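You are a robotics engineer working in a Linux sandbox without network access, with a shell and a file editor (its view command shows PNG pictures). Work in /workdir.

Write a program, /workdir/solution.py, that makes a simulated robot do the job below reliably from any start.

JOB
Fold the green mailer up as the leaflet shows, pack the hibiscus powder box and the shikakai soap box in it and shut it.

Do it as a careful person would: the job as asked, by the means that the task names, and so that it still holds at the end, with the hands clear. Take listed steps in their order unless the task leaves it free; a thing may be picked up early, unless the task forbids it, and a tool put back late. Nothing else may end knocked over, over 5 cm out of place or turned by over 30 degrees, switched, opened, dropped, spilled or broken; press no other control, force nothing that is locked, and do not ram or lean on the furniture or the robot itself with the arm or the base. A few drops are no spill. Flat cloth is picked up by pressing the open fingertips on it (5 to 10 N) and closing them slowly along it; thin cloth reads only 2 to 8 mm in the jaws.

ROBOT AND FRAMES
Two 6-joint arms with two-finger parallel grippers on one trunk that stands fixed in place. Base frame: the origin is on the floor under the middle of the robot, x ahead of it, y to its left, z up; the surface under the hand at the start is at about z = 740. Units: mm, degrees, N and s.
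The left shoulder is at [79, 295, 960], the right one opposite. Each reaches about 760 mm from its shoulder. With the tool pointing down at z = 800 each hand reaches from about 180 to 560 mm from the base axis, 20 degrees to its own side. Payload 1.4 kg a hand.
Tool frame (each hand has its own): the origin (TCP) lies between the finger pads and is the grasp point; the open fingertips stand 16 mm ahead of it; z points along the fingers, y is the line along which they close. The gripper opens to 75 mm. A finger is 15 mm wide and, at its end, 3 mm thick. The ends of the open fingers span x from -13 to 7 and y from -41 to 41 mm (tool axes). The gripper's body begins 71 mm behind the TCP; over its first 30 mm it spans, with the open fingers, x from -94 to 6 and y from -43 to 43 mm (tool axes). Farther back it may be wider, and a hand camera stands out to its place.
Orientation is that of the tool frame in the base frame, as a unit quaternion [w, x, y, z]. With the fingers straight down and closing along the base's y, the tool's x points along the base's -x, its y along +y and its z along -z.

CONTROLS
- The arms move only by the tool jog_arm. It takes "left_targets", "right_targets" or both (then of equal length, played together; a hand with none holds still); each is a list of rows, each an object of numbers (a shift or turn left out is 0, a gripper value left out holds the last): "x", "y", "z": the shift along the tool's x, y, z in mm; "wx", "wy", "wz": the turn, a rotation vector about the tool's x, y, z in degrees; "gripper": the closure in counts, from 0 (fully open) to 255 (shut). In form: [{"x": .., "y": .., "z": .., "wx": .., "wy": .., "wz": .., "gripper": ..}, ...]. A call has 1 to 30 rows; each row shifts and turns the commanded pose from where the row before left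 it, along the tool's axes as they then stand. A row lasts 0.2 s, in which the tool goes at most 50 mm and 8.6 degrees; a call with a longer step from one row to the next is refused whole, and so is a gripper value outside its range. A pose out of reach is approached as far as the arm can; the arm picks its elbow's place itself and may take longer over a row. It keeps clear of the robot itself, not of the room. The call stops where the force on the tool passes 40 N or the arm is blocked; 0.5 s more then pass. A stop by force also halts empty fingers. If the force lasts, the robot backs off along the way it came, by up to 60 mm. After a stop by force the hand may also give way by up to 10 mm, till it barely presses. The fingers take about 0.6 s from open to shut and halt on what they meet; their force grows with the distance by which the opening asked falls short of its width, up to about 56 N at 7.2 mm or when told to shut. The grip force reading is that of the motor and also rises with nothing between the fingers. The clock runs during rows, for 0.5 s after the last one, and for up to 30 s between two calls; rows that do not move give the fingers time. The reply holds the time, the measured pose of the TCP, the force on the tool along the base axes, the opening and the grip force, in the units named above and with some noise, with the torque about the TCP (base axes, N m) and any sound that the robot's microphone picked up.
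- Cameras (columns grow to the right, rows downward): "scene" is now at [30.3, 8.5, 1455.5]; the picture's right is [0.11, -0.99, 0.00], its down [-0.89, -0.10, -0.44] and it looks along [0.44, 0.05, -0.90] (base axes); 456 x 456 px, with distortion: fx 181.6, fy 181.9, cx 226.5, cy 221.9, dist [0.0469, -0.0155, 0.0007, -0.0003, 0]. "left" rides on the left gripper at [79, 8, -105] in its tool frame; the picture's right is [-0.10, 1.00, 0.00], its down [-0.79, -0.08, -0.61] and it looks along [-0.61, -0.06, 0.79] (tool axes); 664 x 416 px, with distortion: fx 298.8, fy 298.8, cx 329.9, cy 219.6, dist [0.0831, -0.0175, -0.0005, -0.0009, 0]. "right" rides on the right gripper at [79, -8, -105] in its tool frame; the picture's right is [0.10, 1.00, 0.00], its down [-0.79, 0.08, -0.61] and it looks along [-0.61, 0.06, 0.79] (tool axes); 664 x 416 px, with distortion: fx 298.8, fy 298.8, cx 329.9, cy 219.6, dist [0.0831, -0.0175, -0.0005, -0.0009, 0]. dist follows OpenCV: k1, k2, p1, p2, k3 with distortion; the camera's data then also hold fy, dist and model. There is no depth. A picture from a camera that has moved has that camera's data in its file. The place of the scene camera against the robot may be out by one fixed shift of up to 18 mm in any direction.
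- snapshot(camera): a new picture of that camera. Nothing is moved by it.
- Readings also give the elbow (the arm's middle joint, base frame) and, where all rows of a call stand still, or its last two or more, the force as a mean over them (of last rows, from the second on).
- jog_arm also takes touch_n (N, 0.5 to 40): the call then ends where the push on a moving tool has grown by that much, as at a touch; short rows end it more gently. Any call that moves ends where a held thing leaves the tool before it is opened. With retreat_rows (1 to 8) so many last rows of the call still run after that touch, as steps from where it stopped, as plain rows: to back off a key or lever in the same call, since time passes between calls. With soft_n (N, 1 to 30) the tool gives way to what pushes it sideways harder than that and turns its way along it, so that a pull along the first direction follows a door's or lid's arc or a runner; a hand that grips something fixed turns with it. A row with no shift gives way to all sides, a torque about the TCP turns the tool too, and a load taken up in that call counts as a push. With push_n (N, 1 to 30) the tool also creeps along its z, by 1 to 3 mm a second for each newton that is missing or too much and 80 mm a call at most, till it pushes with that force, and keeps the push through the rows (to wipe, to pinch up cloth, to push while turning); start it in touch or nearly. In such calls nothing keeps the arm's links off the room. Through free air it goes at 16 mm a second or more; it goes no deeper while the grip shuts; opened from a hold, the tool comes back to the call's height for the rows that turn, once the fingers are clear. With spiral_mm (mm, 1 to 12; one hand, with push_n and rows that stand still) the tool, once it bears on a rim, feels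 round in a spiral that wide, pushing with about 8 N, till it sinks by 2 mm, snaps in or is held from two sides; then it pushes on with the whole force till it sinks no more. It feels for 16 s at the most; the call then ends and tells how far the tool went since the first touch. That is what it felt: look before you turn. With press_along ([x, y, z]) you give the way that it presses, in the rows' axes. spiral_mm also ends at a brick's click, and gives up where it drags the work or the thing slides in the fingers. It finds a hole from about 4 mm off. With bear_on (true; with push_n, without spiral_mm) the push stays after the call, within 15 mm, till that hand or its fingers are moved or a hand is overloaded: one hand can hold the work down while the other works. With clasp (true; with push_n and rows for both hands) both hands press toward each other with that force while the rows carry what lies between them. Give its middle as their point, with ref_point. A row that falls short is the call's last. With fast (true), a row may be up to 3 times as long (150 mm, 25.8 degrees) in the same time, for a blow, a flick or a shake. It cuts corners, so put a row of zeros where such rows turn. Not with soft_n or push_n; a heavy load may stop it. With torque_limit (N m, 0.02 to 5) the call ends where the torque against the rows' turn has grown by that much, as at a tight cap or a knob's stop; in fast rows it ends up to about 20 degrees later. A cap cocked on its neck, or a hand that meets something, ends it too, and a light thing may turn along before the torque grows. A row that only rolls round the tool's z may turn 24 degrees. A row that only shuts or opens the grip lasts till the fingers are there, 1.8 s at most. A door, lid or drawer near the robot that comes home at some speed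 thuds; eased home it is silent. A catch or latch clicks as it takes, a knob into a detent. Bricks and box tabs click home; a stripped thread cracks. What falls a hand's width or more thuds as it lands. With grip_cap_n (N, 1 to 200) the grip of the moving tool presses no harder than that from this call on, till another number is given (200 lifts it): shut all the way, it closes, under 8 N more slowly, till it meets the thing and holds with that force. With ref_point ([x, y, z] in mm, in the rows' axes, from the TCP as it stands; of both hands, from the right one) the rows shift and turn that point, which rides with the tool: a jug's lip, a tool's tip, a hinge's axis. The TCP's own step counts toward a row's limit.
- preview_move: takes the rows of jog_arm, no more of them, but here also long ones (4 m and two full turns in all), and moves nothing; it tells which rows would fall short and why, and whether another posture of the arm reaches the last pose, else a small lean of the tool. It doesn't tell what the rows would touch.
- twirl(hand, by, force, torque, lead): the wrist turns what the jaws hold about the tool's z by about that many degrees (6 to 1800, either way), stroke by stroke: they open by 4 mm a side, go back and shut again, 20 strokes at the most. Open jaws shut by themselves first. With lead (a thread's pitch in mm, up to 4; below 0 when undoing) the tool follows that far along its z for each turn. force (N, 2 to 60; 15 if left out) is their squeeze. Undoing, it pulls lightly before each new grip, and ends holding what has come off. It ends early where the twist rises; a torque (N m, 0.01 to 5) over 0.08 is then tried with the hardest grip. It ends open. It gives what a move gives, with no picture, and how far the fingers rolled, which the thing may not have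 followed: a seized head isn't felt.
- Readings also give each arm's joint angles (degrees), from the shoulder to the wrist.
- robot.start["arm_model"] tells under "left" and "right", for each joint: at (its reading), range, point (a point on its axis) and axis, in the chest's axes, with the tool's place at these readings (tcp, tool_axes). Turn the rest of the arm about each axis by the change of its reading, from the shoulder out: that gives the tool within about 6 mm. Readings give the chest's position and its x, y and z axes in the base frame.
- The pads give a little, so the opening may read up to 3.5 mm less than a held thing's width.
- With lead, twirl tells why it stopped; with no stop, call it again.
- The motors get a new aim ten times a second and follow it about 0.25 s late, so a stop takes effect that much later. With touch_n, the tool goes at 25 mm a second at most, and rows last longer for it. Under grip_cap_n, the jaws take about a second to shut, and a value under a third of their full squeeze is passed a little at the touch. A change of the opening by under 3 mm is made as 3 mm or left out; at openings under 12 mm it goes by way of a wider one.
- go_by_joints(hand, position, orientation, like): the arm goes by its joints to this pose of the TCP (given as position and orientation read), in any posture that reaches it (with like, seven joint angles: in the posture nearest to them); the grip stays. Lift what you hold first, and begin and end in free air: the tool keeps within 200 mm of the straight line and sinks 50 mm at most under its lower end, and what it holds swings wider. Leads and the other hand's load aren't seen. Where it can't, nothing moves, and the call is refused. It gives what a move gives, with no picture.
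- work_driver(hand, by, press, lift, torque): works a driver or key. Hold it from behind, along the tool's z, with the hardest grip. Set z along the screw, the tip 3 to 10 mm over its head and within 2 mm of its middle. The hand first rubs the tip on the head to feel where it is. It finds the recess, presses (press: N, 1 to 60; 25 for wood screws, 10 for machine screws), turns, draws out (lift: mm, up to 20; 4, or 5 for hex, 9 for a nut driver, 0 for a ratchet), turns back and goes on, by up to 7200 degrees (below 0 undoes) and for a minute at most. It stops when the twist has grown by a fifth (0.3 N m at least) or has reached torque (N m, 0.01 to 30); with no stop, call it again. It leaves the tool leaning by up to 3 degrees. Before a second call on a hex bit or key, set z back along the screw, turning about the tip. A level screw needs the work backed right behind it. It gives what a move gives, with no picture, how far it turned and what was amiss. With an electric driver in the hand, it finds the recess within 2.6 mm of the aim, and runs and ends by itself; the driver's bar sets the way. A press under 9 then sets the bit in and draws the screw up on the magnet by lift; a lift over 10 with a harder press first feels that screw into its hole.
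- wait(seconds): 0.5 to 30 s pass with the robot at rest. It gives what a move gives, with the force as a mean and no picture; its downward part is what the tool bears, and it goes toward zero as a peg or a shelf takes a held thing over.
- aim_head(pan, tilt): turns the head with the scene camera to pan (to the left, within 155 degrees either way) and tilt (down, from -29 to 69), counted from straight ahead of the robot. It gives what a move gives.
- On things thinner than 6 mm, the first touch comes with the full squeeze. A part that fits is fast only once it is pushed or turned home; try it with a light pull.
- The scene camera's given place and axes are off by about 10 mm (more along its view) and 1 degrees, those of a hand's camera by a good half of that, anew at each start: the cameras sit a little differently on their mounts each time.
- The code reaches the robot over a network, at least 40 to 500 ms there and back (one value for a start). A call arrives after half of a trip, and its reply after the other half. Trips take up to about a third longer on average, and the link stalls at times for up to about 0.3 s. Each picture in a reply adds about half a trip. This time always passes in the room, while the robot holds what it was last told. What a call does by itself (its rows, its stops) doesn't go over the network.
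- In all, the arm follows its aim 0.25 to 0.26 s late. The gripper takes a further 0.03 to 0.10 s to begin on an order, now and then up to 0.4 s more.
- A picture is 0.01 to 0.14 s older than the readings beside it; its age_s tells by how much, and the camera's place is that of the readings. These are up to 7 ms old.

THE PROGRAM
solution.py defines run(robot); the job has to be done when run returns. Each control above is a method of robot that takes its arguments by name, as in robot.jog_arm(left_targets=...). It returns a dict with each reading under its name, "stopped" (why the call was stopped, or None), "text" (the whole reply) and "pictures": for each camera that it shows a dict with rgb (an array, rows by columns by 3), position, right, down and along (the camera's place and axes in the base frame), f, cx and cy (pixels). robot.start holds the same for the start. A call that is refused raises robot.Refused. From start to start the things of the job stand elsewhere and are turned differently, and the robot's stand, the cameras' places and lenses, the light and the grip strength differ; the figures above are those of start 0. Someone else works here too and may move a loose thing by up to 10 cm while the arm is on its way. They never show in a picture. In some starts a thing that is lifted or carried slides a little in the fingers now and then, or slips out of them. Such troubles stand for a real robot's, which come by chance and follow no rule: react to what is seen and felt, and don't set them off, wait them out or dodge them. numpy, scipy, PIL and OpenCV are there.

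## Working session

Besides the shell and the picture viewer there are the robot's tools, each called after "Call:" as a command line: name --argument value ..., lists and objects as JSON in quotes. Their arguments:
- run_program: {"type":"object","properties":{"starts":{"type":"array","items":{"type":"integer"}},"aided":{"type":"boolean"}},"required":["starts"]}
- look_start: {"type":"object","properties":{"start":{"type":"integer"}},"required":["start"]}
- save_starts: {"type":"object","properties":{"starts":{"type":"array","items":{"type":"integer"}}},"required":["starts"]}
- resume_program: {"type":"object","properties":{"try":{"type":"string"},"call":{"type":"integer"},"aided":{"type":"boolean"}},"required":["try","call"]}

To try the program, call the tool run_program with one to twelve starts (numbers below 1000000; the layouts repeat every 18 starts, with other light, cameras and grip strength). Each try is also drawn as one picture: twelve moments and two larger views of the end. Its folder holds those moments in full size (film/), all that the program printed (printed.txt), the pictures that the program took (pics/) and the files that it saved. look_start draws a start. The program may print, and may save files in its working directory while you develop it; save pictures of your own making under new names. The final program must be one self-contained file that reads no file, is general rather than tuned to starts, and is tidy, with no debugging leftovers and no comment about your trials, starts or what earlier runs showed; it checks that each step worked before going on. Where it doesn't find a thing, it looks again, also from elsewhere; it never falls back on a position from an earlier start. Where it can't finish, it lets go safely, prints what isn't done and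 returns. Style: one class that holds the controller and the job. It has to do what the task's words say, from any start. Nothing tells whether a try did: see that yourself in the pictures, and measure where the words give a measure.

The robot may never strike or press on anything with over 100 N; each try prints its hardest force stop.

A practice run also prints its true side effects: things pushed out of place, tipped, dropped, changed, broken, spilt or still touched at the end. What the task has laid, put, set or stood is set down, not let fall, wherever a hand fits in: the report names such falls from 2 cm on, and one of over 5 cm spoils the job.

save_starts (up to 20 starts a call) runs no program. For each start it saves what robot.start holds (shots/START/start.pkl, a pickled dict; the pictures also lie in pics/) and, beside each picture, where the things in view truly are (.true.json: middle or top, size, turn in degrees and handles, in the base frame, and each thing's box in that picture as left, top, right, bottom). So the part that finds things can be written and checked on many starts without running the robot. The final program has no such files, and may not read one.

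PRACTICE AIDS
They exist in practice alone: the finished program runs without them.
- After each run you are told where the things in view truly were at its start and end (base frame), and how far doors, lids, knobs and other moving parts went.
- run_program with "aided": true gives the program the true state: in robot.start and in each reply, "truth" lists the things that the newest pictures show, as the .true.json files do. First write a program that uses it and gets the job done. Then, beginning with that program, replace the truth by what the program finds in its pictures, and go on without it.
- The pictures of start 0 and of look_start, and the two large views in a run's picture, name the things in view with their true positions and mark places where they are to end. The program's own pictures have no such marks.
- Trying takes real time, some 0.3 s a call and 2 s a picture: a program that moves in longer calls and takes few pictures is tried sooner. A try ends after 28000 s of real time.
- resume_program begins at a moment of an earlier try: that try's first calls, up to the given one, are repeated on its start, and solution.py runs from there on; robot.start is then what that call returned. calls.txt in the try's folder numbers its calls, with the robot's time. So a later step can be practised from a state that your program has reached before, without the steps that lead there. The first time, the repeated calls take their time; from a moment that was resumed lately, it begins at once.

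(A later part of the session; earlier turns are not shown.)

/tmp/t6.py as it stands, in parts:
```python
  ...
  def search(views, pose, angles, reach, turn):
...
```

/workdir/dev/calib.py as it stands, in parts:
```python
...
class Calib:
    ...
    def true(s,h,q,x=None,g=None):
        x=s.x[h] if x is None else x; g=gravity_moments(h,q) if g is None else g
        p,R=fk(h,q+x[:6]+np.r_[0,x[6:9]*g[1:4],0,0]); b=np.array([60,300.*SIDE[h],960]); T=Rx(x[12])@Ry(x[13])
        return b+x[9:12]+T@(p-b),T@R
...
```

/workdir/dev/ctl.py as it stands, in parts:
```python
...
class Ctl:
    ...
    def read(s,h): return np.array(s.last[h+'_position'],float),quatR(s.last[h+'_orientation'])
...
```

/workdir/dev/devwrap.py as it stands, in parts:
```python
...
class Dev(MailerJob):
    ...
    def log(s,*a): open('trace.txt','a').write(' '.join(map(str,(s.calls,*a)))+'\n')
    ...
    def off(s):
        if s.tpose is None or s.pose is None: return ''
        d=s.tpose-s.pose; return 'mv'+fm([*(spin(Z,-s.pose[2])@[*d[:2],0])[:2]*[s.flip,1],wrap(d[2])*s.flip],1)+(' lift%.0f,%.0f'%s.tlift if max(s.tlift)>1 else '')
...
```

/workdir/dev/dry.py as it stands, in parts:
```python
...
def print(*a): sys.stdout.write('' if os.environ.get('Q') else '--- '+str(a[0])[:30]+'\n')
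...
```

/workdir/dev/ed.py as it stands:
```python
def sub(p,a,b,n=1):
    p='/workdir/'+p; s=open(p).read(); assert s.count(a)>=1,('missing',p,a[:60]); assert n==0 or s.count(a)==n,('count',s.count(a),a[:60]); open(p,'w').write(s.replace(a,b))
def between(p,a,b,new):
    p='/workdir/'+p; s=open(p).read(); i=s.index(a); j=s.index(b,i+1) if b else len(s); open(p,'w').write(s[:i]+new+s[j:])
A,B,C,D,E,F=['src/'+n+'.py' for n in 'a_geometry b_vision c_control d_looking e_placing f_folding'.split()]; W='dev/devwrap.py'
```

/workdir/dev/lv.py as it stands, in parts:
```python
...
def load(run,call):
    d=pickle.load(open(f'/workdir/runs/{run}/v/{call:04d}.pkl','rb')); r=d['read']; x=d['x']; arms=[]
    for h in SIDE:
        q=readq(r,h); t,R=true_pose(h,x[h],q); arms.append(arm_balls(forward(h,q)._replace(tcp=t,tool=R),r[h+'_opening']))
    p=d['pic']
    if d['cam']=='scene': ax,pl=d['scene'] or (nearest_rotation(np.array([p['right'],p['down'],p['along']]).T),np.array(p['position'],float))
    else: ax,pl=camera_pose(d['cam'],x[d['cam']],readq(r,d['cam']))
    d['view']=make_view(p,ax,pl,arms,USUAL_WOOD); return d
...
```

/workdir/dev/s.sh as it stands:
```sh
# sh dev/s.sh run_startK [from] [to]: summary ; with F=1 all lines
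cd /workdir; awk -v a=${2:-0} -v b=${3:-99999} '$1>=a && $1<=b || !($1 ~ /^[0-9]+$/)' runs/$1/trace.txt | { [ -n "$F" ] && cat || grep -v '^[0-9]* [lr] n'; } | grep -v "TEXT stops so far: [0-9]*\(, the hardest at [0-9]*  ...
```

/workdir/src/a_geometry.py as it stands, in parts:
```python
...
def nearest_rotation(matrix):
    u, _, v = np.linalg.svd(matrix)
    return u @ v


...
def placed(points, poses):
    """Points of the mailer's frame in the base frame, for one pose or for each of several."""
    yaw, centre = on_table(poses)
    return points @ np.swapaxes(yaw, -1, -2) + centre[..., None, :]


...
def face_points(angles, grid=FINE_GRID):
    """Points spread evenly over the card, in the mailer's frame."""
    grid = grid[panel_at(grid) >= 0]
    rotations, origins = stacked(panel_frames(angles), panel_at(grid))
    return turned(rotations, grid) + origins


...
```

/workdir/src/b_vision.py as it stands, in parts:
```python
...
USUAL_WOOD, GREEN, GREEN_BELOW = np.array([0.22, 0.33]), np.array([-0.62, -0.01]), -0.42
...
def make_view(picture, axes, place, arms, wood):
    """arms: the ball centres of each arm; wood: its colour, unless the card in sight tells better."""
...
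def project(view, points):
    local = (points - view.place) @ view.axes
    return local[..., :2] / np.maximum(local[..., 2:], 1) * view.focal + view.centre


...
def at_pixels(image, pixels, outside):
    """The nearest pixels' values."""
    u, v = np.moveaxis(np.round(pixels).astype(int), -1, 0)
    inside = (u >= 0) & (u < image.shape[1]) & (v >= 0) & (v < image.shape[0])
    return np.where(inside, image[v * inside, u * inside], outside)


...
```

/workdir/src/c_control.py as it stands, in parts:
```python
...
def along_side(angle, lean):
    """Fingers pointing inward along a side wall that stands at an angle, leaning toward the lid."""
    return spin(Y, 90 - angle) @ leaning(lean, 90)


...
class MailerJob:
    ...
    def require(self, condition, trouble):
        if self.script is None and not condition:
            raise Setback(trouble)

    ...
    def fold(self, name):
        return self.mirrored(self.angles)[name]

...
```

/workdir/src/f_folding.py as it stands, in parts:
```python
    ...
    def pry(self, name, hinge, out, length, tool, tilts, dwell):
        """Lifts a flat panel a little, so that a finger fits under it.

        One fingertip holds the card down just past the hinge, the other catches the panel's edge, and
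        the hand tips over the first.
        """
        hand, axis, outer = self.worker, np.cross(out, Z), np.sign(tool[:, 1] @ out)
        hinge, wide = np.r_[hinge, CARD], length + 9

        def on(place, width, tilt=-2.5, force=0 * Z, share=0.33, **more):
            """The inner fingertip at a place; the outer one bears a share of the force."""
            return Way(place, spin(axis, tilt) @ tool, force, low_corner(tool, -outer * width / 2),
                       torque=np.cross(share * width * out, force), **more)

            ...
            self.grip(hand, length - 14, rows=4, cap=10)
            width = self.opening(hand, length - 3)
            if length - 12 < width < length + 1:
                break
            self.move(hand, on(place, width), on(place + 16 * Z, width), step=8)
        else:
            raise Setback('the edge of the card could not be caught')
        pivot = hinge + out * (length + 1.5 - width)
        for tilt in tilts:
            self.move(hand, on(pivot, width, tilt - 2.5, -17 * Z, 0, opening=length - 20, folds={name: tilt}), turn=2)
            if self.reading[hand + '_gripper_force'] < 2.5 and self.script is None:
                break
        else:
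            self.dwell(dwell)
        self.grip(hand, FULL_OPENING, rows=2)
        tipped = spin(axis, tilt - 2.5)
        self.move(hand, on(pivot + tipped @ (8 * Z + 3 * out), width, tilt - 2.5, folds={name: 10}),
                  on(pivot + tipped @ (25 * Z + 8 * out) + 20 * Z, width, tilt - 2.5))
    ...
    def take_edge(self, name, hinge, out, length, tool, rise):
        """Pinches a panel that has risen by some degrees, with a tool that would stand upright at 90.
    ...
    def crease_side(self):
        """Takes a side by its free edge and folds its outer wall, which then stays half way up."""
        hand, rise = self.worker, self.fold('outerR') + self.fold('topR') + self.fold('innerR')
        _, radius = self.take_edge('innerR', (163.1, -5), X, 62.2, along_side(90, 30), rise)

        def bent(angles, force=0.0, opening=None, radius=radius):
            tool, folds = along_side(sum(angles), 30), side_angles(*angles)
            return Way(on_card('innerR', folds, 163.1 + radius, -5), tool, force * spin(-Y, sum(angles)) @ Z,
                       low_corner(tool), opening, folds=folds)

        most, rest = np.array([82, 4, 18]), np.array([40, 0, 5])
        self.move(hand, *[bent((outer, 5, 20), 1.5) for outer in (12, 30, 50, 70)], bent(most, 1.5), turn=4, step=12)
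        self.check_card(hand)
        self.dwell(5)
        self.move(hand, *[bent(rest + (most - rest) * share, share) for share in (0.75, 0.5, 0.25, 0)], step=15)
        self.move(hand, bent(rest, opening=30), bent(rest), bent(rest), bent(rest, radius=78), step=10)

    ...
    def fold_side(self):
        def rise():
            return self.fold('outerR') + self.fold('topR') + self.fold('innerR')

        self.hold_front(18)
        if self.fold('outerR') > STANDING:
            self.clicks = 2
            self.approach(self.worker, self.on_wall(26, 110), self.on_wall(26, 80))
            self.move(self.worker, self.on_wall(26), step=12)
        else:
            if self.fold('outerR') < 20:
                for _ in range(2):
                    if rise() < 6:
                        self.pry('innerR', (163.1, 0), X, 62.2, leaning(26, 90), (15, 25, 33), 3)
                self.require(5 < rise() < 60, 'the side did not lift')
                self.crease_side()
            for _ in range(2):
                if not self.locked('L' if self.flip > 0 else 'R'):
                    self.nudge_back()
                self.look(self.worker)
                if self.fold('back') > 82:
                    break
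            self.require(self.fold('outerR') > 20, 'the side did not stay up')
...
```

```bash
cd /workdir && F=1 W=200 sh dev/s.sh 097_start124 420 490 | grep -v " fly " | grep -v "^[0-9]* [lr] n1 " | cut -c1-150; F=1 W=200 sh dev/s.sh 097_start124 530 700 | grep -v " fly " | grep -v "^[0-9]* [lr] n1 " | grep -v "g-42" | cut -c1-150 | head -60
```

```text
422 LOOK 0.94 7s 440,80,-91 mv-2.7,6.6,0.6 f=87 b=71 beR=87 feR=92 beL=88 feL=92
422 PREP right side is  440,80,-91 1 right leeway 14 25s
422 SAVE prepared t1000 real700
422 > hold_front
423 l n18 g-42,-63,110 e-2,3,2 F1,-0,0 op32.0/0 mv-2.7,6.6,0.6   
425 l n2 g-42,-61,76 e-1,2,1 F1,1,2 op32.0/0 mv-2.7,6.6,0.6   
427 l n5 g-42,-58,36 e2,-1,0 F-1,1,1 op32.0/0 mv-2.7,6.6,0.6   
428 l n4 g-42,-57,36 e2,-2,1 F0,-1,0 op2.1/55 mv-0.7,7.6,0.6   
429 l n16 g-42,-57,37 e-1,-5,-5 F1,-2,16 op2.1/55 mv-1.7,7.6,0.6 f=89  
433 LOOK 0.93 6s 440,78,-91 mv-4.0,7.3,0.7 f=89 b=70 beR=87 feR=92 beL=89 feL=92
433 > pry innerR
434 r n18 g163,0,53 e-3,1,3 F-0,0,1 op71.5/0 mv-4.0,7.3,0.7   
435 r n2 g163,0,12 e-3,1,2 F-1,-0,2 op71.5/0 mv-4.0,7.3,0.7   
439 r n20 g163,0,3 e3,-3,-3 F-1,1,18 op71.2/0 mv-4.0,7.3,0.7   
440 r n5 g163,0,3 e2,-4,-3 F-0,1,17 op58.8/6 mv-4.0,7.3,0.7   
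441 r n4 g163,0,3 e2,-4,-3 F-0,-0,19 op58.5/6 mv-4.0,7.3,0.7   
442 r n7 g168,0,3 e-2,-3,-2 F2,-2,17 op56.7/12 mv-4.0,7.3,0.7 iR=13  
443 r n4 g168,0,3 e-4,-3,-1 F2,-2,17 op56.7/12 mv-4.0,7.3,0.7 iR=23  
444 r n3 g168,0,3 e-5,-1,-1 F0,-2,17 op56.7/12 mv-4.0,7.3,0.7 iR=30  
446 r n2 g168,0,3 e2,-1,2 F1,-1,18 op73.8/0 mv-4.0,7.3,0.7 iR=7  
447 r n5 g163,0,48 e6,0,-4 F-4,3,-1 op74.6/0 mv-4.0,7.3,0.7 iR=10  
451 LOOK 0.90 9s 439,79,-91 mv-2.9,7.5,0.9 f=89 b=71 iR=6/10 beR=87 feR=93 beL=90 feL=92
451 > pry innerR
452 r n18 g163,0,53 e-3,-0,1 F2,-3,1 op71.5/0 mv-2.9,7.5,0.9   
453 r n2 g163,0,12 e-2,-0,3 F-0,-1,1 op71.5/0 mv-2.9,7.5,0.9   
456 r n20 g163,0,3 e1,-4,-3 F-1,-1,18 op71.2/0 mv-2.9,7.5,0.9   
457 r n5 g163,0,3 e2,-6,-3 F1,1,20 op59.0/10 mv-2.9,7.5,0.9   
458 r n4 g163,0,3 e2,-5,-3 F0,-1,20 op59.0/10 mv-2.9,7.5,0.9   
459 r n7 g168,0,3 e-2,-4,-2 F1,-2,18 op58.8/7 mv-2.9,7.5,0.9 iR=22  
460 r n4 g168,0,3 e-3,-3,-1 F1,-3,17 op56.9/14 mv-2.9,7.5,0.9 iR=32  
461 r n3 g168,0,3 e-5,-2,-1 F-2,3,15 op56.7/13 mv-2.9,7.5,0.9 iR=40  
463 r n2 g168,0,3 e3,-2,3 F-0,-0,19 op73.8/0 mv-2.9,7.5,0.9 iR=18  
464 r n5 g162,0,48 e9,1,-6 F1,-1,-0 op74.9/0 mv-2.9,7.5,0.9   
468 LOOK 0.89 8s 440,78,-91 mv-3.9,6.5,1.1 f=89 b=71 iR=16 beR=87 feR=92 beL=88 feL=92
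468 > crease_side
468 > take_edge innerR
469 r n16 g231,-5,51 e-2,1,1 F-0,-1,1 op29.9/0 mv-3.9,6.5,1.1   
470 r n2 g231,-5,7 e-2,-1,-2 F1,-2,4 op29.9/0 mv-3.9,6.5,1.1   
474 r n10 g198,-5,1 e0,-2,2 F-0,-1,2 op29.9/0 mv-3.9,6.5,1.1   
475 r n4 g199,-5,17 e2,1,1 F-2,-0,-4 op29.9/0 mv-3.9,6.5,1.1 oR=2  
476 r n6 g199,-5,18 e-0,1,5 F-1,-1,0 op2.1/55 mv-3.9,6.5,1.1 oR=4 iR=20  
477 r n21 g93,-5,109 e-1,1,1 F8,-6,-3 op2.1/55 mv-4.0,7.5,1.1 oR=84 tR=2 iR=18  
479 r n9 g174,-5,74 e-0,-1,2 F-2,-2,-1 op2.1/55 mv-3.9,6.5,1.1 oR=41 tR=-4 iR=9  
480 r n7 g202,-5,101 e2,-0,1 F-0,1,-2 op29.9/0 mv-3.9,6.5,1.1 tR=-2 iR=15  
480 > nudge_back
481 r n8 g168,126,123 e3,-1,2 F1,-2,0 op0.0/43 mv-3.9,6.5,1.1   
482 r n2 g122,126,103 e1,-2,2 F2,-4,1 op0.0/42 mv-3.9,6.5,1.1   
483 r n14 g122,54,120 e4,4,-5 F1,2,-1 op0.0/42 mv-3.9,6.5,1.1 lift2,2 b=92 f=91 wR=4  
484 r n13 g122,97,113 e0,-1,3 F0,-2,1 op0.0/43 mv-3.9,6.5,1.1 b=85 f=89 wR=1  
485 r n3 g168,108,130 e1,3,-3 F-1,4,-1 op0.0/42 mv-3.9,6.5,1.1   
489 LOOK 0.78 8s 437,80,-91 mv-1.8,9.7,0.8 f=89 b=85 oR=38 iR=17 beR=87 feR=92 beL=88 feL=92
489 > roll_side
490 r n13 g215,3,104 e2,2,4 F1,1,1 op20.0/0 mv-1.8,9.7,0.8   
537 LOOK 0.76 9s 438,78,-91 mv-2.5,9.0,0.1 f=89 b=83 oR=50 tR=42/35 iR=67/73 beR=86 feR=90 beL=89 feL=91
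537 > nudge_back
538 r n11 g168,103,135 e1,-1,1 F1,-1,-0 op0.0/40 mv-2.5,9.0,0.1   
539 r n2 g122,103,115 e-0,-0,2 F0,-3,2 op0.0/40 mv-2.5,9.0,0.1   
540 r n10 g122,54,120 e3,6,0 F0,4,-2 op0.0/40 mv-2.4,8.0,0.1 lift4,3 b=92 lid=2 f=92 wR=3  
541 r n13 g122,97,113 e-2,-1,2 F0,-0,0 op0.0/40 mv-2.5,9.0,0.1 b=86 f=89  
542 r n3 g168,108,130 e1,3,-3 F-1,1,-3 op0.0/40 mv-2.5,9.0,0.1   
546 LOOK 0.90 11s 440,77,-92 mv-2.7,5.8,0.6 f=88 b=87 oR=51 tR=42/35 iR=67/73 beR=86 feR=89 beL=88 feL=93
546 > roll_side
547 r n10 g164,3,66 e-1,-0,3 F0,0,1 op54.9/0 mv-2.7,5.8,0.6   
548 r n2 g139,3,26 e2,-3,1 F0,-2,1 op54.9/0 mv-2.7,5.8,0.6   
552 r n17 g95,3,49 e-1,-4,-3 F4,-2,-0 op55.1/2 mv-2.7,5.8,0.6 beR=90 oR=90 iR=75  
553 r n21 g65,3,27 e2,-7,-6 F-1,0,3 op30.4/0 mv-3.7,5.8,0.6 oR=89 tR=48 iR=110  
553 > seat_side
554 r n8 g91,3,26 e1,-6,-5 F-1,0,-1 op8.3/55 mv-3.7,5.8,0.6 oR=90 tR=57 iR=123  
555 r n6 g91,3,26 e1,-6,-5 F-1,0,-0 op8.8/14 mv-3.7,5.8,0.6 tR=59 iR=121  
556 r n25 g91,3,21 e1,-9,-3 F-0,0,12 op8.8/15 mv-3.7,5.8,0.6   
557 r n13 g91,3,21 e1,-7,-1 F2,-2,1 op8.8/14 mv-3.7,5.8,0.6   
558 r n11 g91,3,26 e-0,-3,10 F-2,1,6 op10.9/5 mv-3.7,5.8,0.6 tR=53 iR=122  
559 r n8 g91,3,26 e0,-3,9 F0,-1,4 op8.3/38 mv-3.7,5.8,1.6 tR=57  
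560 r n6 g91,3,26 e0,-3,9 F0,-1,5 op8.3/38 mv-3.7,5.8,1.6   
561 r n21 g91,3,35 e1,-5,-2 F2,-2,14 op8.3/38 mv-3.7,5.8,1.6 iR=121  
562 r n12 g91,3,35 e2,-7,-4 F-0,-1,18 op8.3/37 mv-3.7,5.8,1.6 tR=59  
563 r n8 g91,3,35 e2,-8,-5 F1,-2,21 op8.3/38 mv-3.7,5.8,1.6   
564 r n7 g91,3,35 e3,-10,-7 F-1,-1,24 op8.3/39 mv-3.7,5.8,1.6   
565 r n7 g91,3,35 e5,-12,-12 F-0,-1,26 op8.3/38 mv-3.7,5.8,1.6   
566 r n7 g91,3,35 e5,-12,-13 F-0,-1,28 op8.3/38 mv-3.7,5.8,1.6   
567 r n28 g91,3,27 e1,-2,9 F2,-2,5 op8.3/39 mv-3.7,5.8,1.6   
568 r n10 g91,3,26 e-1,-1,10 F1,-2,5 op10.9/4 mv-3.7,5.8,1.6 tR=52  
569 r n8 g91,3,26 e-0,-1,10 F2,-0,4 op8.1/44 mv-3.7,5.8,1.6 tR=57  
570 r n6 g91,3,26 e-0,-1,10 F2,-2,3 op8.6/19 mv-3.7,5.8,1.6   
571 r n21 g91,3,36 e0,-3,-2 F0,1,12 op8.6/18 mv-3.7,5.8,1.6 tR=60  
572 r n12 g91,3,36 e1,-5,-4 F-1,-1,17 op8.6/19 mv-3.7,5.8,1.6   
573 r n8 g91,3,36 e2,-7,-6 F-1,-1,21 op8.6/19 mv-3.7,5.8,1.6 iR=119  
574 r n7 g91,3,36 e3,-8,-8 F-0,-1,24 op8.6/19 mv-3.7,5.8,1.6   
575 r n7 g91,3,36 e4,-9,-11 F-2,0,26 op8.6/20 mv-3.7,5.8,1.6   
576 r n7 g91,3,36 e5,-10,-14 F-1,-1,28 op8.6/19 mv-3.7,5.8,1.6   
577 r n28 g91,3,26 e1,-1,8 F3,-4,5 op8.6/20 mv-3.7,5.8,1.6   
578 r n10 g91,3,26 e-2,0,7 F2,-3,3 op12.0/1 mv-3.7,5.8,1.6 tR=52 iR=122  
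579 r n8 g91,3,26 e-1,0,7 F1,-0,4 op8.3/35 mv-3.7,5.8,1.6 tR=58  
580 r n6 g91,3,26 e-1,0,7 F2,-2,4 op8.3/35 mv-3.7,5.8,1.6   
581 r n22 g91,3,33 e0,-1,-2 F-1,-0,13 op8.3/35 mv-3.7,5.8,1.6 iR=120  
582 r n12 g91,3,33 e1,-3,-4 F1,-1,18 op8.3/35 mv-3.7,5.8,1.6 tR=59  
583 r n8 g91,3,33 e3,-5,-6 F-0,0,21 op8.3/36 mv-3.7,5.8,1.6   
584 r n7 g91,3,33 e3,-6,-7 F-1,-0,24 op8.3/36 mv-3.7,5.8,1.6   
585 r n7 g91,3,33 e4,-7,-12 F-1,-0,26 op8.3/36 mv-3.7,5.8,1.6   
586 r n7 g91,3,33 e4,-8,-13 F-2,2,28 op8.3/36 mv-3.7,5.8,1.6   
587 r n28 g91,3,24 e-0,1,9 F2,-3,5 op8.3/35 mv-3.7,5.8,1.6   
588 r n11 g91,3,26 e-1,1,10 F2,-0,5 op11.2/4 mv-3.7,5.8,1.6 tR=52 iR=122  
589 r n8 g91,3,26 e-0,1,10 F-0,-2,5 op8.1/44 mv-3.7,5.8,1.6 tR=57  
590 r n6 g91,3,26 e-0,1,9 F0,-0,5 op8.6/14 mv-3.7,5.8,1.6 tR=59 iR=120  
591 r n21 g91,3,35 e-0,-1,-2 F-1,1,12 op8.6/14 mv-3.7,5.8,1.6   
592 r n12 g91,3,35 e0,-3,-4 F2,-2,17 op8.6/14 mv-3.7,5.8,1.6 tR=61 iR=119  
593 r n8 g91,3,35 e2,-5,-7 F-1,0,21 op8.6/14 mv-3.7,5.8,1.6   
594 r n7 g91,3,35 e3,-5,-10 F-1,1,22 op8.8/15 mv-3.7,5.8,1.6   
595 r n7 g91,3,35 e3,-6,-14 F-2,1,23 op8.8/15 mv-3.7,5.8,1.6   
596 r n25 g91,3,25 e-1,1,3 F2,-2,2 op8.8/15 mv-3.7,5.8,1.6   
597 r n6 g91,3,110 e-3,-2,-9 F0,-1,-2 op25.7/0 mv-3.7,5.8,1.6 b=84 beR=88 oR=52 tR=35 iR=73  
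602 LOOK 0.90 11s 448,75,-92 mv-4.1,6.0,0.6 f=85 b=84 oR=49/52 tR=40/35 iR=72 beR=87 feR=92/89 beL=88 feL=92
603 COURSE 448,75,-92 -> 420,20,-105 cost 5 togo 43
```

```bash
cd /workdir && cat > /tmp/z7.py <<'E'
import glob,re
for f in sorted(glob.glob('/workdir/runs/09[4-7]_*/trace.txt')):
    cur={}; rec=None; mode=None
    for l in open(f):
        w=l.split()
        if len(w)<2: continue
        if 'PREP' in l: flip=int(re.search(r' (-?1) (left|right)',l)[1]); 
        if '> pry innerR' in l:
            if rec is None: rec=dict(max=[],est=[]); cur={'iR':0,'tR':0,'oR':0}
            rec['max'].append(0); mode='pry'
        if rec is None: continue
        if w[1] in 'lr':
            for n,a in re.findall(r' (\w+)=(-?\d+)',l): cur[n]=int(a)
            if mode=='pry': rec['max'][-1]=max(rec['max'][-1],cur['iR'])
            if mode=='crease': rec['cre']=max(rec.get('cre',0),cur['iR'])
            if mode=='roll' and ' g48,' in l: rec['roll']=(cur['tR'],cur['iR'],w[4],w[5])
            if mode=='roll' and ' g65,' in l: rec['tuck']=(cur['tR'],cur['iR'])
            if mode=='seat': rec['seat']=(cur['tR'],cur['iR']); print(f.split('/')[3][-8:],*[f'{k}={v}'.replace(' ','').replace("'",'') for k,v in rec.items()]); rec=None; continue
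        if w[1]=='LOOK' and mode=='pry':
            s='R' if flip>0 else 'L'
            rec['est'].append(' '.join(re.findall(r' [oti]%s=(\S+)'%s,l))); mode=None
        if '> crease_side' in l: mode='crease'
        if '> roll_side' in l: mode='roll'
        if '> seat_side' in l: mode='seat'
E
python3 /tmp/z7.py | sed 's/max=//;s/est=//' | sort -t'(' -k2,2n | cut -c1-120
```

```text
start124 [30,40] [6/10,16] cre=20 roll=(16,94,e2,-0,-5,F4,-4,3) tuck=(14,138) seat=(56,123)
start101 [31] [8/10] cre=18 roll=(58,42,e-7,-1,-1,F-0,1,4) tuck=(99,50) seat=(74,97)
_start54 [31] [8/10] cre=20 roll=(60,44,e-0,-2,-4,F0,1,3) tuck=(87,62) seat=(69,111)
start117 [32] [8/11] cre=20 roll=(61,40,e-3,-0,-2,F3,-3,2) tuck=(99,53) seat=(75,105)
start123 [30] [8/10] cre=18 roll=(62,37,e-4,-3,-0,F-1,2,1) tuck=(98,49) seat=(68,112)
_start56 [31] [9] cre=20 roll=(64,40,e-3,-1,-4,F1,1,2) tuck=(99,51) seat=(70,110)
_start75 [31] [11] cre=19 roll=(64,38,e-5,-2,-3,F5,-4,2) tuck=(99,55) seat=(74,106)
_start56 [31] [8] cre=19 roll=(65,37,e-1,-2,-2,F2,-3,1) tuck=(98,51) seat=(74,106)
start113 [31] [11] cre=19 roll=(65,39,e-4,-1,-4,F5,-3,2) tuck=(99,53) seat=(70,110)
start116 [32] [11] cre=20 roll=(65,38,e-3,-3,-4,F6,-3,2) tuck=(99,57) seat=(71,109)
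start118 [31] [12] cre=19 roll=(66,38,e-4,1,-5,F1,-0,1) tuck=(99,52) seat=(69,111)
start121 [31] [11] cre=18 roll=(66,38,e-3,0,-5,F5,-2,2) tuck=(99,52) seat=(72,109)
_start64 [31] [11] cre=17 roll=(67,36,e-3,0,-4,F5,-1,2) tuck=(99,50) seat=(69,111)
_start34 [31] [10/12] cre=19 roll=(68,37,e-2,-3,-4,F-1,0,0) tuck=(99,53) seat=(72,109)
start115 [30] [8/11] cre=19 roll=(68,36,e-2,0,-4,F-3,1,2) tuck=(91,58) seat=(70,110)
start115 [32] [12] cre=20 roll=(68,38,e-1,0,-5,F1,-0,2) tuck=(99,54) seat=(74,106)
_start34 [31] [9] cre=19 roll=(69,37,e-1,-1,-6,F2,-2,2) tuck=(99,51) seat=(73,107)
_start36 [31] [7/10] cre=19 roll=(69,38,e0,-5,-6,F3,-2,4) tuck=(90,61) seat=(69,111)
_start36 [31] [9] cre=19 roll=(69,37,e0,-3,-5,F2,-1,2) tuck=(97,53) seat=(74,106)
_start54 [31] [8/10] cre=18 roll=(69,36,e-1,1,-5,F1,-0,2) tuck=(99,52) seat=(69,111)
_start98 [31] [12] cre=19 roll=(69,37,e-2,0,-6,F5,-3,2) tuck=(99,51) seat=(70,110)
start122 [30] [7/10] cre=18 roll=(69,36,e-3,-2,-6,F0,-1,3) tuck=(99,51) seat=(76,104)
_start33 [30] [8] cre=19 roll=(70,34,e-1,-2,-4,F3,-1,3) tuck=(99,50) seat=(69,111)
_start35 [31] [11] cre=20 roll=(70,36,e-0,-1,-4,F2,-1,3) tuck=(99,51) seat=(70,110)
_start35 [31] [9] cre=19 roll=(70,37,e1,-0,-6,F3,-2,2) tuck=(99,52) seat=(69,111)
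_start98 [31] [6/10] cre=20 roll=(70,36,e1,-2,-6,F-1,2,2) tuck=(90,58) seat=(72,101)
start125 [31] [11] cre=18 roll=(70,36,e-1,-2,-6,F4,-3,2) tuck=(99,52) seat=(75,105)
_start30 [31] [8] cre=20 roll=(71,36,e-0,-3,-6,F3,-1,3) tuck=(98,51) seat=(76,105)
_start33 [30] [8] cre=19 roll=(71,35,e1,0,-4,F4,-0,1) tuck=(99,54) seat=(70,110)
_start35 [31] [8/10] cre=19 roll=(71,36,e-1,-5,-6,F3,-3,3) tuck=(92,57) seat=(76,104)
start116 [31] [15/12] cre=20 roll=(71,36,e-0,0,-6,F0,2,2) tuck=(94,61) seat=(67,113)
start119 [30] [8] cre=18 roll=(71,36,e-3,-3,-7,F5,-3,2) tuck=(99,53) seat=(73,108)
start125 [32] [9] cre=19 roll=(71,36,e0,-4,-6,F3,-3,2) tuck=(98,51) seat=(70,110)
_start35 [31] [11] cre=18 roll=(72,35,e0,-4,-6,F3,-3,3) tuck=(92,58) seat=(75,105)
start118 [32] [11] cre=20 roll=(72,35,e1,-4,-4,F-2,3,1) tuck=(95,57) seat=(70,110)
start113 [31] [8/10] cre=19 roll=(73,33,e0,-3,-6,F2,-2,2) tuck=(95,56) seat=(70,110)
start122 [30] [8] cre=19 roll=(73,34,e1,-4,-6,F2,-3,2) tuck=(91,58) seat=(69,111)
start123 [31] [12] cre=20 roll=(73,36,e-0,1,-5,F4,-2,3) tuck=(99,53) seat=(70,110)
start101 [32] [8/11] cre=20 roll=(74,34,e-0,-4,-7,F3,-2,2) tuck=(97,52) seat=(69,111)
_start64 [31] [11] cre=20 roll=(75,33,e2,-2,-6,F3,-2,2) tuck=(94,56) seat=(73,97)
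_start30 [31] [9/12] cre=19 roll=(76,34,e1,-4,-9,F5,-3,2) tuck=(99,54) seat=(73,107)
_start75 [31] [7/10] cre=20 roll=(76,32,e2,-5,-7,F3,-2,3) tuck=(98,53) seat=(73,98)
start121 [31] [12] cre=20 roll=(78,31,e-0,-4,-7,F2,-2,2) tuck=(98,53) seat=(72,108)
start117 [30] [6/10] cre=19 roll=(80,29,e-0,-5,-10,F2,-2,2) tuck=(98,54) seat=(68,112)
start119 [30] [10] cre=20 roll=(81,29,e-1,-5,-9,F3,-3,3) tuck=(98,56) seat=(69,111)
```

```bash
cd /workdir && cat > /tmp/e4.py <<'E'
exec(open('/workdir/dev/ed.py').read())
sub(F,"""        the hand tips over the first.
        \"\"\"""","""        the hand tips over the first, till the panel stands at the last of the tilts.
        \"\"\"""")
sub(F,"""        for tilt in tilts:
""","""        for tilt in np.array(tilts) - np.clip(self.fold(name), 0, 10):
""")
sub(F,"""                    if rise() < 6:
""","""                    if rise() < 4:
""")
sub(F,"""self.require(5 < rise() < 60, 'the side did not lift')""","""self.require(4 < rise() < 60, 'the side did not lift')""")
sub(F,"""_, radius = self.take_edge('innerR', (163.1, -5), X, 62.2, along_side(90, 30), rise)""","""_, radius = self.take_edge('innerR', (163.1, -5), X, 62.2, along_side(90, 30), max(rise, 7))""")
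E
python3 /tmp/e4.py
cat > dev/cast.py <<'E'
exec(open('/workdir/dev/off.py').read())
import json,os
def raw(pic):
    image=cv2.GaussianBlur(pic['rgb'].astype(np.float32),(0,0),0.6)+4
    return np.log(image[...,:2]/image[...,1:]),image
def truth_colours(n,cam):
    st=pickle.load(open(f'/workdir/shots/{n}/start.pkl','rb')); pic=st['pictures'][cam]
    tr=json.load(open(f'/workdir/shots/{n}/pics/000_scene.true.json')); tr=tr if isinstance(tr,list) else tr.get('things',tr)
    m=[t for t in tr if t['name']=='green mailer']
    if not m: return None
    pose=np.array([*m[0]['centre'][:2],m[0]['yaw']])
    axes=nearest_rotation(np.transpose([pic[k] for k in('right','down','along')]))
    v=make_view(pic,axes,np.array(pic['position'],float),[],USUAL_WOOD)
    col=np.dstack([v.red,v.yellow])+v.wood
    px=project(v,placed(face_points({}),pose)); r=at_pixels(col[...,0],px,np.nan); y=at_pixels(col[...,1],px,np.nan); li=at_pixels(v.light,px,np.nan)
    ok=~np.isnan(r)
    if ok.sum()<30: return None
    r,y,li=r[ok],y[ok],li[ok]; k=r<np.percentile(r,10)+0.12
    if k.mean()<0.3: return None
    card=np.array([np.median(r[k]),np.median(y[k])])
    w=np.all(abs(col-(card-GREEN))<0.15,-1)
    return card-GREEN-USUAL_WOOD, np.median(col[w],0)-(card-GREEN) if w.sum()>500 else np.array([np.nan]*2), np.exp(np.median(li[k]))/3, v.wood-USUAL_WOOD
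if __name__=='__main__':
    ns=sorted(int(n) for n in os.listdir('/workdir/shots'))
    for cam in('scene','left','right'):
        rows=[(n,*np.r_[t]) for n in ns if (t:=truth_colours(n,cam)) is not None]; a=np.array(rows)
        np.set_printoptions(precision=2)
        print(cam,len(a)); print(' pct',np.nanpercentile(a[:,1:6],[0,5,50,95,100],axis=0).T)
        print(' worst',a[np.argsort(-abs(a[:,1:3]).max(1))[:6],:6])
E
python3 dev/cast.py
```

```text
scene 38
 pct [[-0.05 -0.05 -0.01  0.04  0.07]
 [-0.06 -0.05  0.01  0.07  0.1 ]
 [-0.   -0.    0.02  0.03  0.04]
 [-0.03 -0.01 -0.    0.01  0.01]
 [48.91 49.75 59.4  76.22 83.92]]
 worst [[  8.     0.02   0.1    0.03  -0.01  50.68]
 [  5.     0.07   0.03   0.02  -0.01  49.78]
 [203.    -0.01   0.07   0.03  -0.01  49.55]
 [211.    -0.     0.07   0.03   0.    53.49]
 [217.     0.02   0.06   0.02  -0.01  50.52]
 [215.    -0.02  -0.06   0.02   0.    61.98]]
left 33
 pct [[ -0.06  -0.05  -0.01   0.06   0.08]
 [ -0.08  -0.05   0.     0.05   0.06]
 [ -0.05  -0.05   0.01   0.02   0.02]
 [ -0.08  -0.08   0.     0.02   0.03]
 [ 70.93  75.15  92.59 124.77 124.98]]
 worst [[  8.     0.08   0.06  -0.     0.02  99.65]
 [214.    -0.05  -0.08   0.     0.01  84.31]
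 [213.    -0.06  -0.01  -0.05  -0.08  74.75]
 [215.     0.06   0.01  -0.    -0.   124.64]
 [  6.    -0.04  -0.06   0.01   0.03 121.03]
 [205.     0.05   0.01  -0.01  -0.03  77.19]]
right 38
 pct [[ -0.08  -0.07  -0.02   0.03   0.09]
 [ -0.08  -0.06  -0.     0.05   0.06]
 [ -0.03  -0.01   0.     0.01   0.03]
 [ -0.02  -0.01   0.     0.01   0.01]
 [ 71.94  75.25  92.39 113.96 128.34]]
 worst [[216.     0.09   0.05  -0.03  -0.01 120.86]
 [213.    -0.08  -0.04   0.02   0.01  92.22]
 [ 11.    -0.02  -0.08   0.    -0.   105.15]
 [219.    -0.07  -0.06   0.01   0.01 105.94]
 [201.    -0.06  -0.01   0.01   0.01  84.57]
 [206.    -0.06  -0.01   0.03   0.01  76.69]]
```

Call:
save_starts --starts '[220,221,222,223,224,225,226,227,228,229,230,231,232,233,234,235,236,237,238,120]'

```text
shots/220: start.pkl, pics/000_scene.true.json, pics/000_right.true.json, pics/000_left.true.json
shots/221: start.pkl, pics/000_scene.true.json, pics/000_right.true.json, pics/000_left.true.json
shots/222: start.pkl, pics/000_scene.true.json, pics/000_right.true.json, pics/000_left.true.json
shots/223: start.pkl, pics/000_scene.true.json, pics/000_right.true.json, pics/000_left.true.json
shots/224: start.pkl, pics/000_scene.true.json, pics/000_right.true.json, pics/000_left.true.json
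shots/225: start.pkl, pics/000_scene.true.json, pics/000_right.true.json, pics/000_left.true.json
shots/226: start.pkl, pics/000_scene.true.json, pics/000_right.true.json, pics/000_left.true.json
shots/227: start.pkl, pics/000_scene.true.json, pics/000_right.true.json, pics/000_left.true.json
shots/228: start.pkl, pics/000_scene.true.json, pics/000_right.true.json, pics/000_left.true.json
shots/229: start.pkl, pics/000_scene.true.json, pics/000_right.true.json, pics/000_left.true.json
shots/230: start.pkl, pics/000_scene.true.json, pics/000_right.true.json, pics/000_left.true.json
shots/231: start.pkl, pics/000_scene.true.json, pics/000_right.true.json, pics/000_left.true.json
shots/232: start.pkl, pics/000_scene.true.json, pics/000_right.true.json, pics/000_left.true.json
shots/233: start.pkl, pics/000_scene.true.json, pics/000_right.true.json, pics/000_left.true.json
shots/234: start.pkl, pics/000_scene.true.json, pics/000_right.true.json, pics/000_left.true.json
shots/235: start.pkl, pics/000_scene.true.json, pics/000_right.true.json, pics/000_left.true.json
shots/236: start.pkl, pics/000_scene.true.json, pics/000_right.true.json, pics/000_left.true.json
shots/237: start.pkl, pics/000_scene.true.json, pics/000_right.true.json, pics/000_left.true.json
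shots/238: start.pkl, pics/000_scene.true.json, pics/000_right.true.json, pics/000_left.true.json
shots/120: start.pkl, pics/000_scene.true.json, pics/000_right.true.json, pics/000_left.true.json
```

Call:
save_starts --starts '[240,241,242,243,244,245,246,247,248,249,250,251,252,253,254,255,256,257,258,259]'

```text
shots/240: start.pkl, pics/000_scene.true.json, pics/000_right.true.json, pics/000_left.true.json
shots/241: start.pkl, pics/000_scene.true.json, pics/000_right.true.json, pics/000_left.true.json
shots/242: start.pkl, pics/000_scene.true.json, pics/000_right.true.json, pics/000_left.true.json
shots/243: start.pkl, pics/000_scene.true.json, pics/000_right.true.json, pics/000_left.true.json
shots/244: start.pkl, pics/000_scene.true.json, pics/000_right.true.json, pics/000_left.true.json
shots/245: start.pkl, pics/000_scene.true.json, pics/000_right.true.json, pics/000_left.true.json
shots/246: start.pkl, pics/000_scene.true.json, pics/000_right.true.json, pics/000_left.true.json
shots/247: start.pkl, pics/000_scene.true.json, pics/000_right.true.json, pics/000_left.true.json
shots/248: start.pkl, pics/000_scene.true.json, pics/000_right.true.json, pics/000_left.true.json
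shots/249: start.pkl, pics/000_scene.true.json, pics/000_right.true.json, pics/000_left.true.json
shots/250: start.pkl, pics/000_scene.true.json, pics/000_right.true.json, pics/000_left.true.json
shots/251: start.pkl, pics/000_scene.true.json, pics/000_right.true.json, pics/000_left.true.json
shots/252: start.pkl, pics/000_scene.true.json, pics/000_right.true.json, pics/000_left.true.json
shots/253: start.pkl, pics/000_scene.true.json, pics/000_right.true.json, pics/000_left.true.json
shots/254: start.pkl, pics/000_scene.true.json, pics/000_right.true.json, pics/000_left.true.json
shots/255: start.pkl, pics/000_scene.true.json, pics/000_right.true.json, pics/000_left.true.json
shots/256: start.pkl, pics/000_scene.true.json, pics/000_right.true.json, pics/000_left.true.json
shots/257: start.pkl, pics/000_scene.true.json, pics/000_right.true.json, pics/000_left.true.json
shots/258: start.pkl, pics/000_scene.true.json, pics/000_right.true.json, pics/000_left.true.json
shots/259: start.pkl, pics/000_scene.true.json, pics/000_right.true.json, pics/000_left.true.json
```

Call:
save_starts --starts '[260,261,262,263,264,265,266,267,268,269,270,271,272,273,274,275,276,277,278,279]'

```text
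shots/260: start.pkl, pics/000_scene.true.json, pics/000_right.true.json, pics/000_left.true.json
shots/261: start.pkl, pics/000_scene.true.json, pics/000_right.true.json, pics/000_left.true.json
shots/262: start.pkl, pics/000_scene.true.json, pics/000_right.true.json, pics/000_left.true.json
shots/263: start.pkl, pics/000_scene.true.json, pics/000_right.true.json, pics/000_left.true.json
shots/264: start.pkl, pics/000_scene.true.json, pics/000_right.true.json, pics/000_left.true.json
shots/265: start.pkl, pics/000_scene.true.json, pics/000_right.true.json, pics/000_left.true.json
shots/266: start.pkl, pics/000_scene.true.json, pics/000_right.true.json, pics/000_left.true.json
shots/267: start.pkl, pics/000_scene.true.json, pics/000_right.true.json, pics/000_left.true.json
shots/268: start.pkl, pics/000_scene.true.json, pics/000_right.true.json, pics/000_left.true.json
shots/269: start.pkl, pics/000_scene.true.json, pics/000_right.true.json, pics/000_left.true.json
shots/270: start.pkl, pics/000_scene.true.json, pics/000_right.true.json, pics/000_left.true.json
shots/271: start.pkl, pics/000_scene.true.json, pics/000_right.true.json, pics/000_left.true.json
shots/272: start.pkl, pics/000_scene.true.json, pics/000_right.true.json, pics/000_left.true.json
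shots/273: start.pkl, pics/000_scene.true.json, pics/000_right.true.json, pics/000_left.true.json
shots/274: start.pkl, pics/000_scene.true.json, pics/000_right.true.json, pics/000_left.true.json
shots/275: start.pkl, pics/000_scene.true.json, pics/000_right.true.json, pics/000_left.true.json
shots/276: start.pkl, pics/000_scene.true.json, pics/000_right.true.json, pics/000_left.true.json
shots/277: start.pkl, pics/000_scene.true.json, pics/000_right.true.json, pics/000_left.true.json
shots/278: start.pkl, pics/000_scene.true.json, pics/000_right.true.json, pics/000_left.true.json
shots/279: start.pkl, pics/000_scene.true.json, pics/000_right.true.json, pics/000_left.true.json
```

Call:
save_starts --starts '[280,281,282,283,284,285,286,287,288,289,290,291,292,293,294,295,296,297,298,299]'

```text
shots/280: start.pkl, pics/000_scene.true.json, pics/000_right.true.json, pics/000_left.true.json
shots/281: start.pkl, pics/000_scene.true.json, pics/000_right.true.json, pics/000_left.true.json
shots/282: start.pkl, pics/000_scene.true.json, pics/000_right.true.json, pics/000_left.true.json
shots/283: start.pkl, pics/000_scene.true.json, pics/000_right.true.json, pics/000_left.true.json
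shots/284: start.pkl, pics/000_scene.true.json, pics/000_right.true.json, pics/000_left.true.json
shots/285: start.pkl, pics/000_scene.true.json, pics/000_right.true.json, pics/000_left.true.json
shots/286: start.pkl, pics/000_scene.true.json, pics/000_right.true.json, pics/000_left.true.json
shots/287: start.pkl, pics/000_scene.true.json, pics/000_right.true.json, pics/000_left.true.json
shots/288: start.pkl, pics/000_scene.true.json, pics/000_right.true.json, pics/000_left.true.json
shots/289: start.pkl, pics/000_scene.true.json, pics/000_right.true.json, pics/000_left.true.json
shots/290: start.pkl, pics/000_scene.true.json, pics/000_right.true.json, pics/000_left.true.json
shots/291: start.pkl, pics/000_scene.true.json, pics/000_right.true.json, pics/000_left.true.json
shots/292: start.pkl, pics/000_scene.true.json, pics/000_right.true.json, pics/000_left.true.json
shots/293: start.pkl, pics/000_scene.true.json, pics/000_right.true.json, pics/000_left.true.json
shots/294: start.pkl, pics/000_scene.true.json, pics/000_right.true.json, pics/000_left.true.json
shots/295: start.pkl, pics/000_scene.true.json, pics/000_right.true.json, pics/000_left.true.json
shots/296: start.pkl, pics/000_scene.true.json, pics/000_right.true.json, pics/000_left.true.json
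shots/297: start.pkl, pics/000_scene.true.json, pics/000_right.true.json, pics/000_left.true.json
shots/298: start.pkl, pics/000_scene.true.json, pics/000_right.true.json, pics/000_left.true.json
shots/299: start.pkl, pics/000_scene.true.json, pics/000_right.true.json, pics/000_left.true.json
```

```bash
cd /workdir; ls; cat dev/cast.py; wc -l src/*.py
```

```text
dev
geo.py
pics
runs
shots
solution.py
src
start0
exec(open('/workdir/dev/off.py').read())
import json,os
def raw(pic):
    image=cv2.GaussianBlur(pic['rgb'].astype(np.float32),(0,0),0.6)+4
    return np.log(image[...,:2]/image[...,1:]),image
def truth_colours(n,cam):
    st=pickle.load(open(f'/workdir/shots/{n}/start.pkl','rb')); pic=st['pictures'][cam]
    tr=json.load(open(f'/workdir/shots/{n}/pics/000_scene.true.json')); tr=tr if isinstance(tr,list) else tr.get('things',tr)
    m=[t for t in tr if t['name']=='green mailer']
    if not m: return None
    pose=np.array([*m[0]['centre'][:2],m[0]['yaw']])
    axes=nearest_rotation(np.transpose([pic[k] for k in('right','down','along')]))
    v=make_view(pic,axes,np.array(pic['position'],float),[],USUAL_WOOD)
    col=np.dstack([v.red,v.yellow])+v.wood
    px=project(v,placed(face_points({}),pose)); r=at_pixels(col[...,0],px,np.nan); y=at_pixels(col[...,1],px,np.nan); li=at_pixels(v.light,px,np.nan)
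    ok=~np.isnan(r)
    if ok.sum()<30: return None
    r,y,li=r[ok],y[ok],li[ok]; k=r<np.percentile(r,10)+0.12
    if k.mean()<0.3: return None
    card=np.array([np.median(r[k]),np.median(y[k])])
    w=np.all(abs(col-(card-GREEN))<0.15,-1)
    return card-GREEN-USUAL_WOOD, np.median(col[w],0)-(card-GREEN) if w.sum()>500 else np.array([np.nan]*2), np.exp(np.median(li[k]))/3, v.wood-USUAL_WOOD
if __name__=='__main__':
    ns=sorted(int(n) for n in os.listdir('/workdir/shots'))
    for cam in('scene','left','right'):
        rows=[(n,*np.r_[t]) for n in ns if (t:=truth_colours(n,cam)) is not None]; a=np.array(rows)
        np.set_printoptions(precision=2)
        print(cam,len(a)); print(' pct',np.nanpercentile(a[:,1:6],[0,5,50,95,100],axis=0).T)
        print(' worst',a[np.argsort(-abs(a[:,1:3]).max(1))[:6],:6])
   381 src/a_geometry.py
   407 src/b_vision.py
   470 src/c_control.py
   249 src/d_looking.py
   452 src/e_placing.py
   546 src/f_folding.py
     4 src/g_run.py
  2509 total
```

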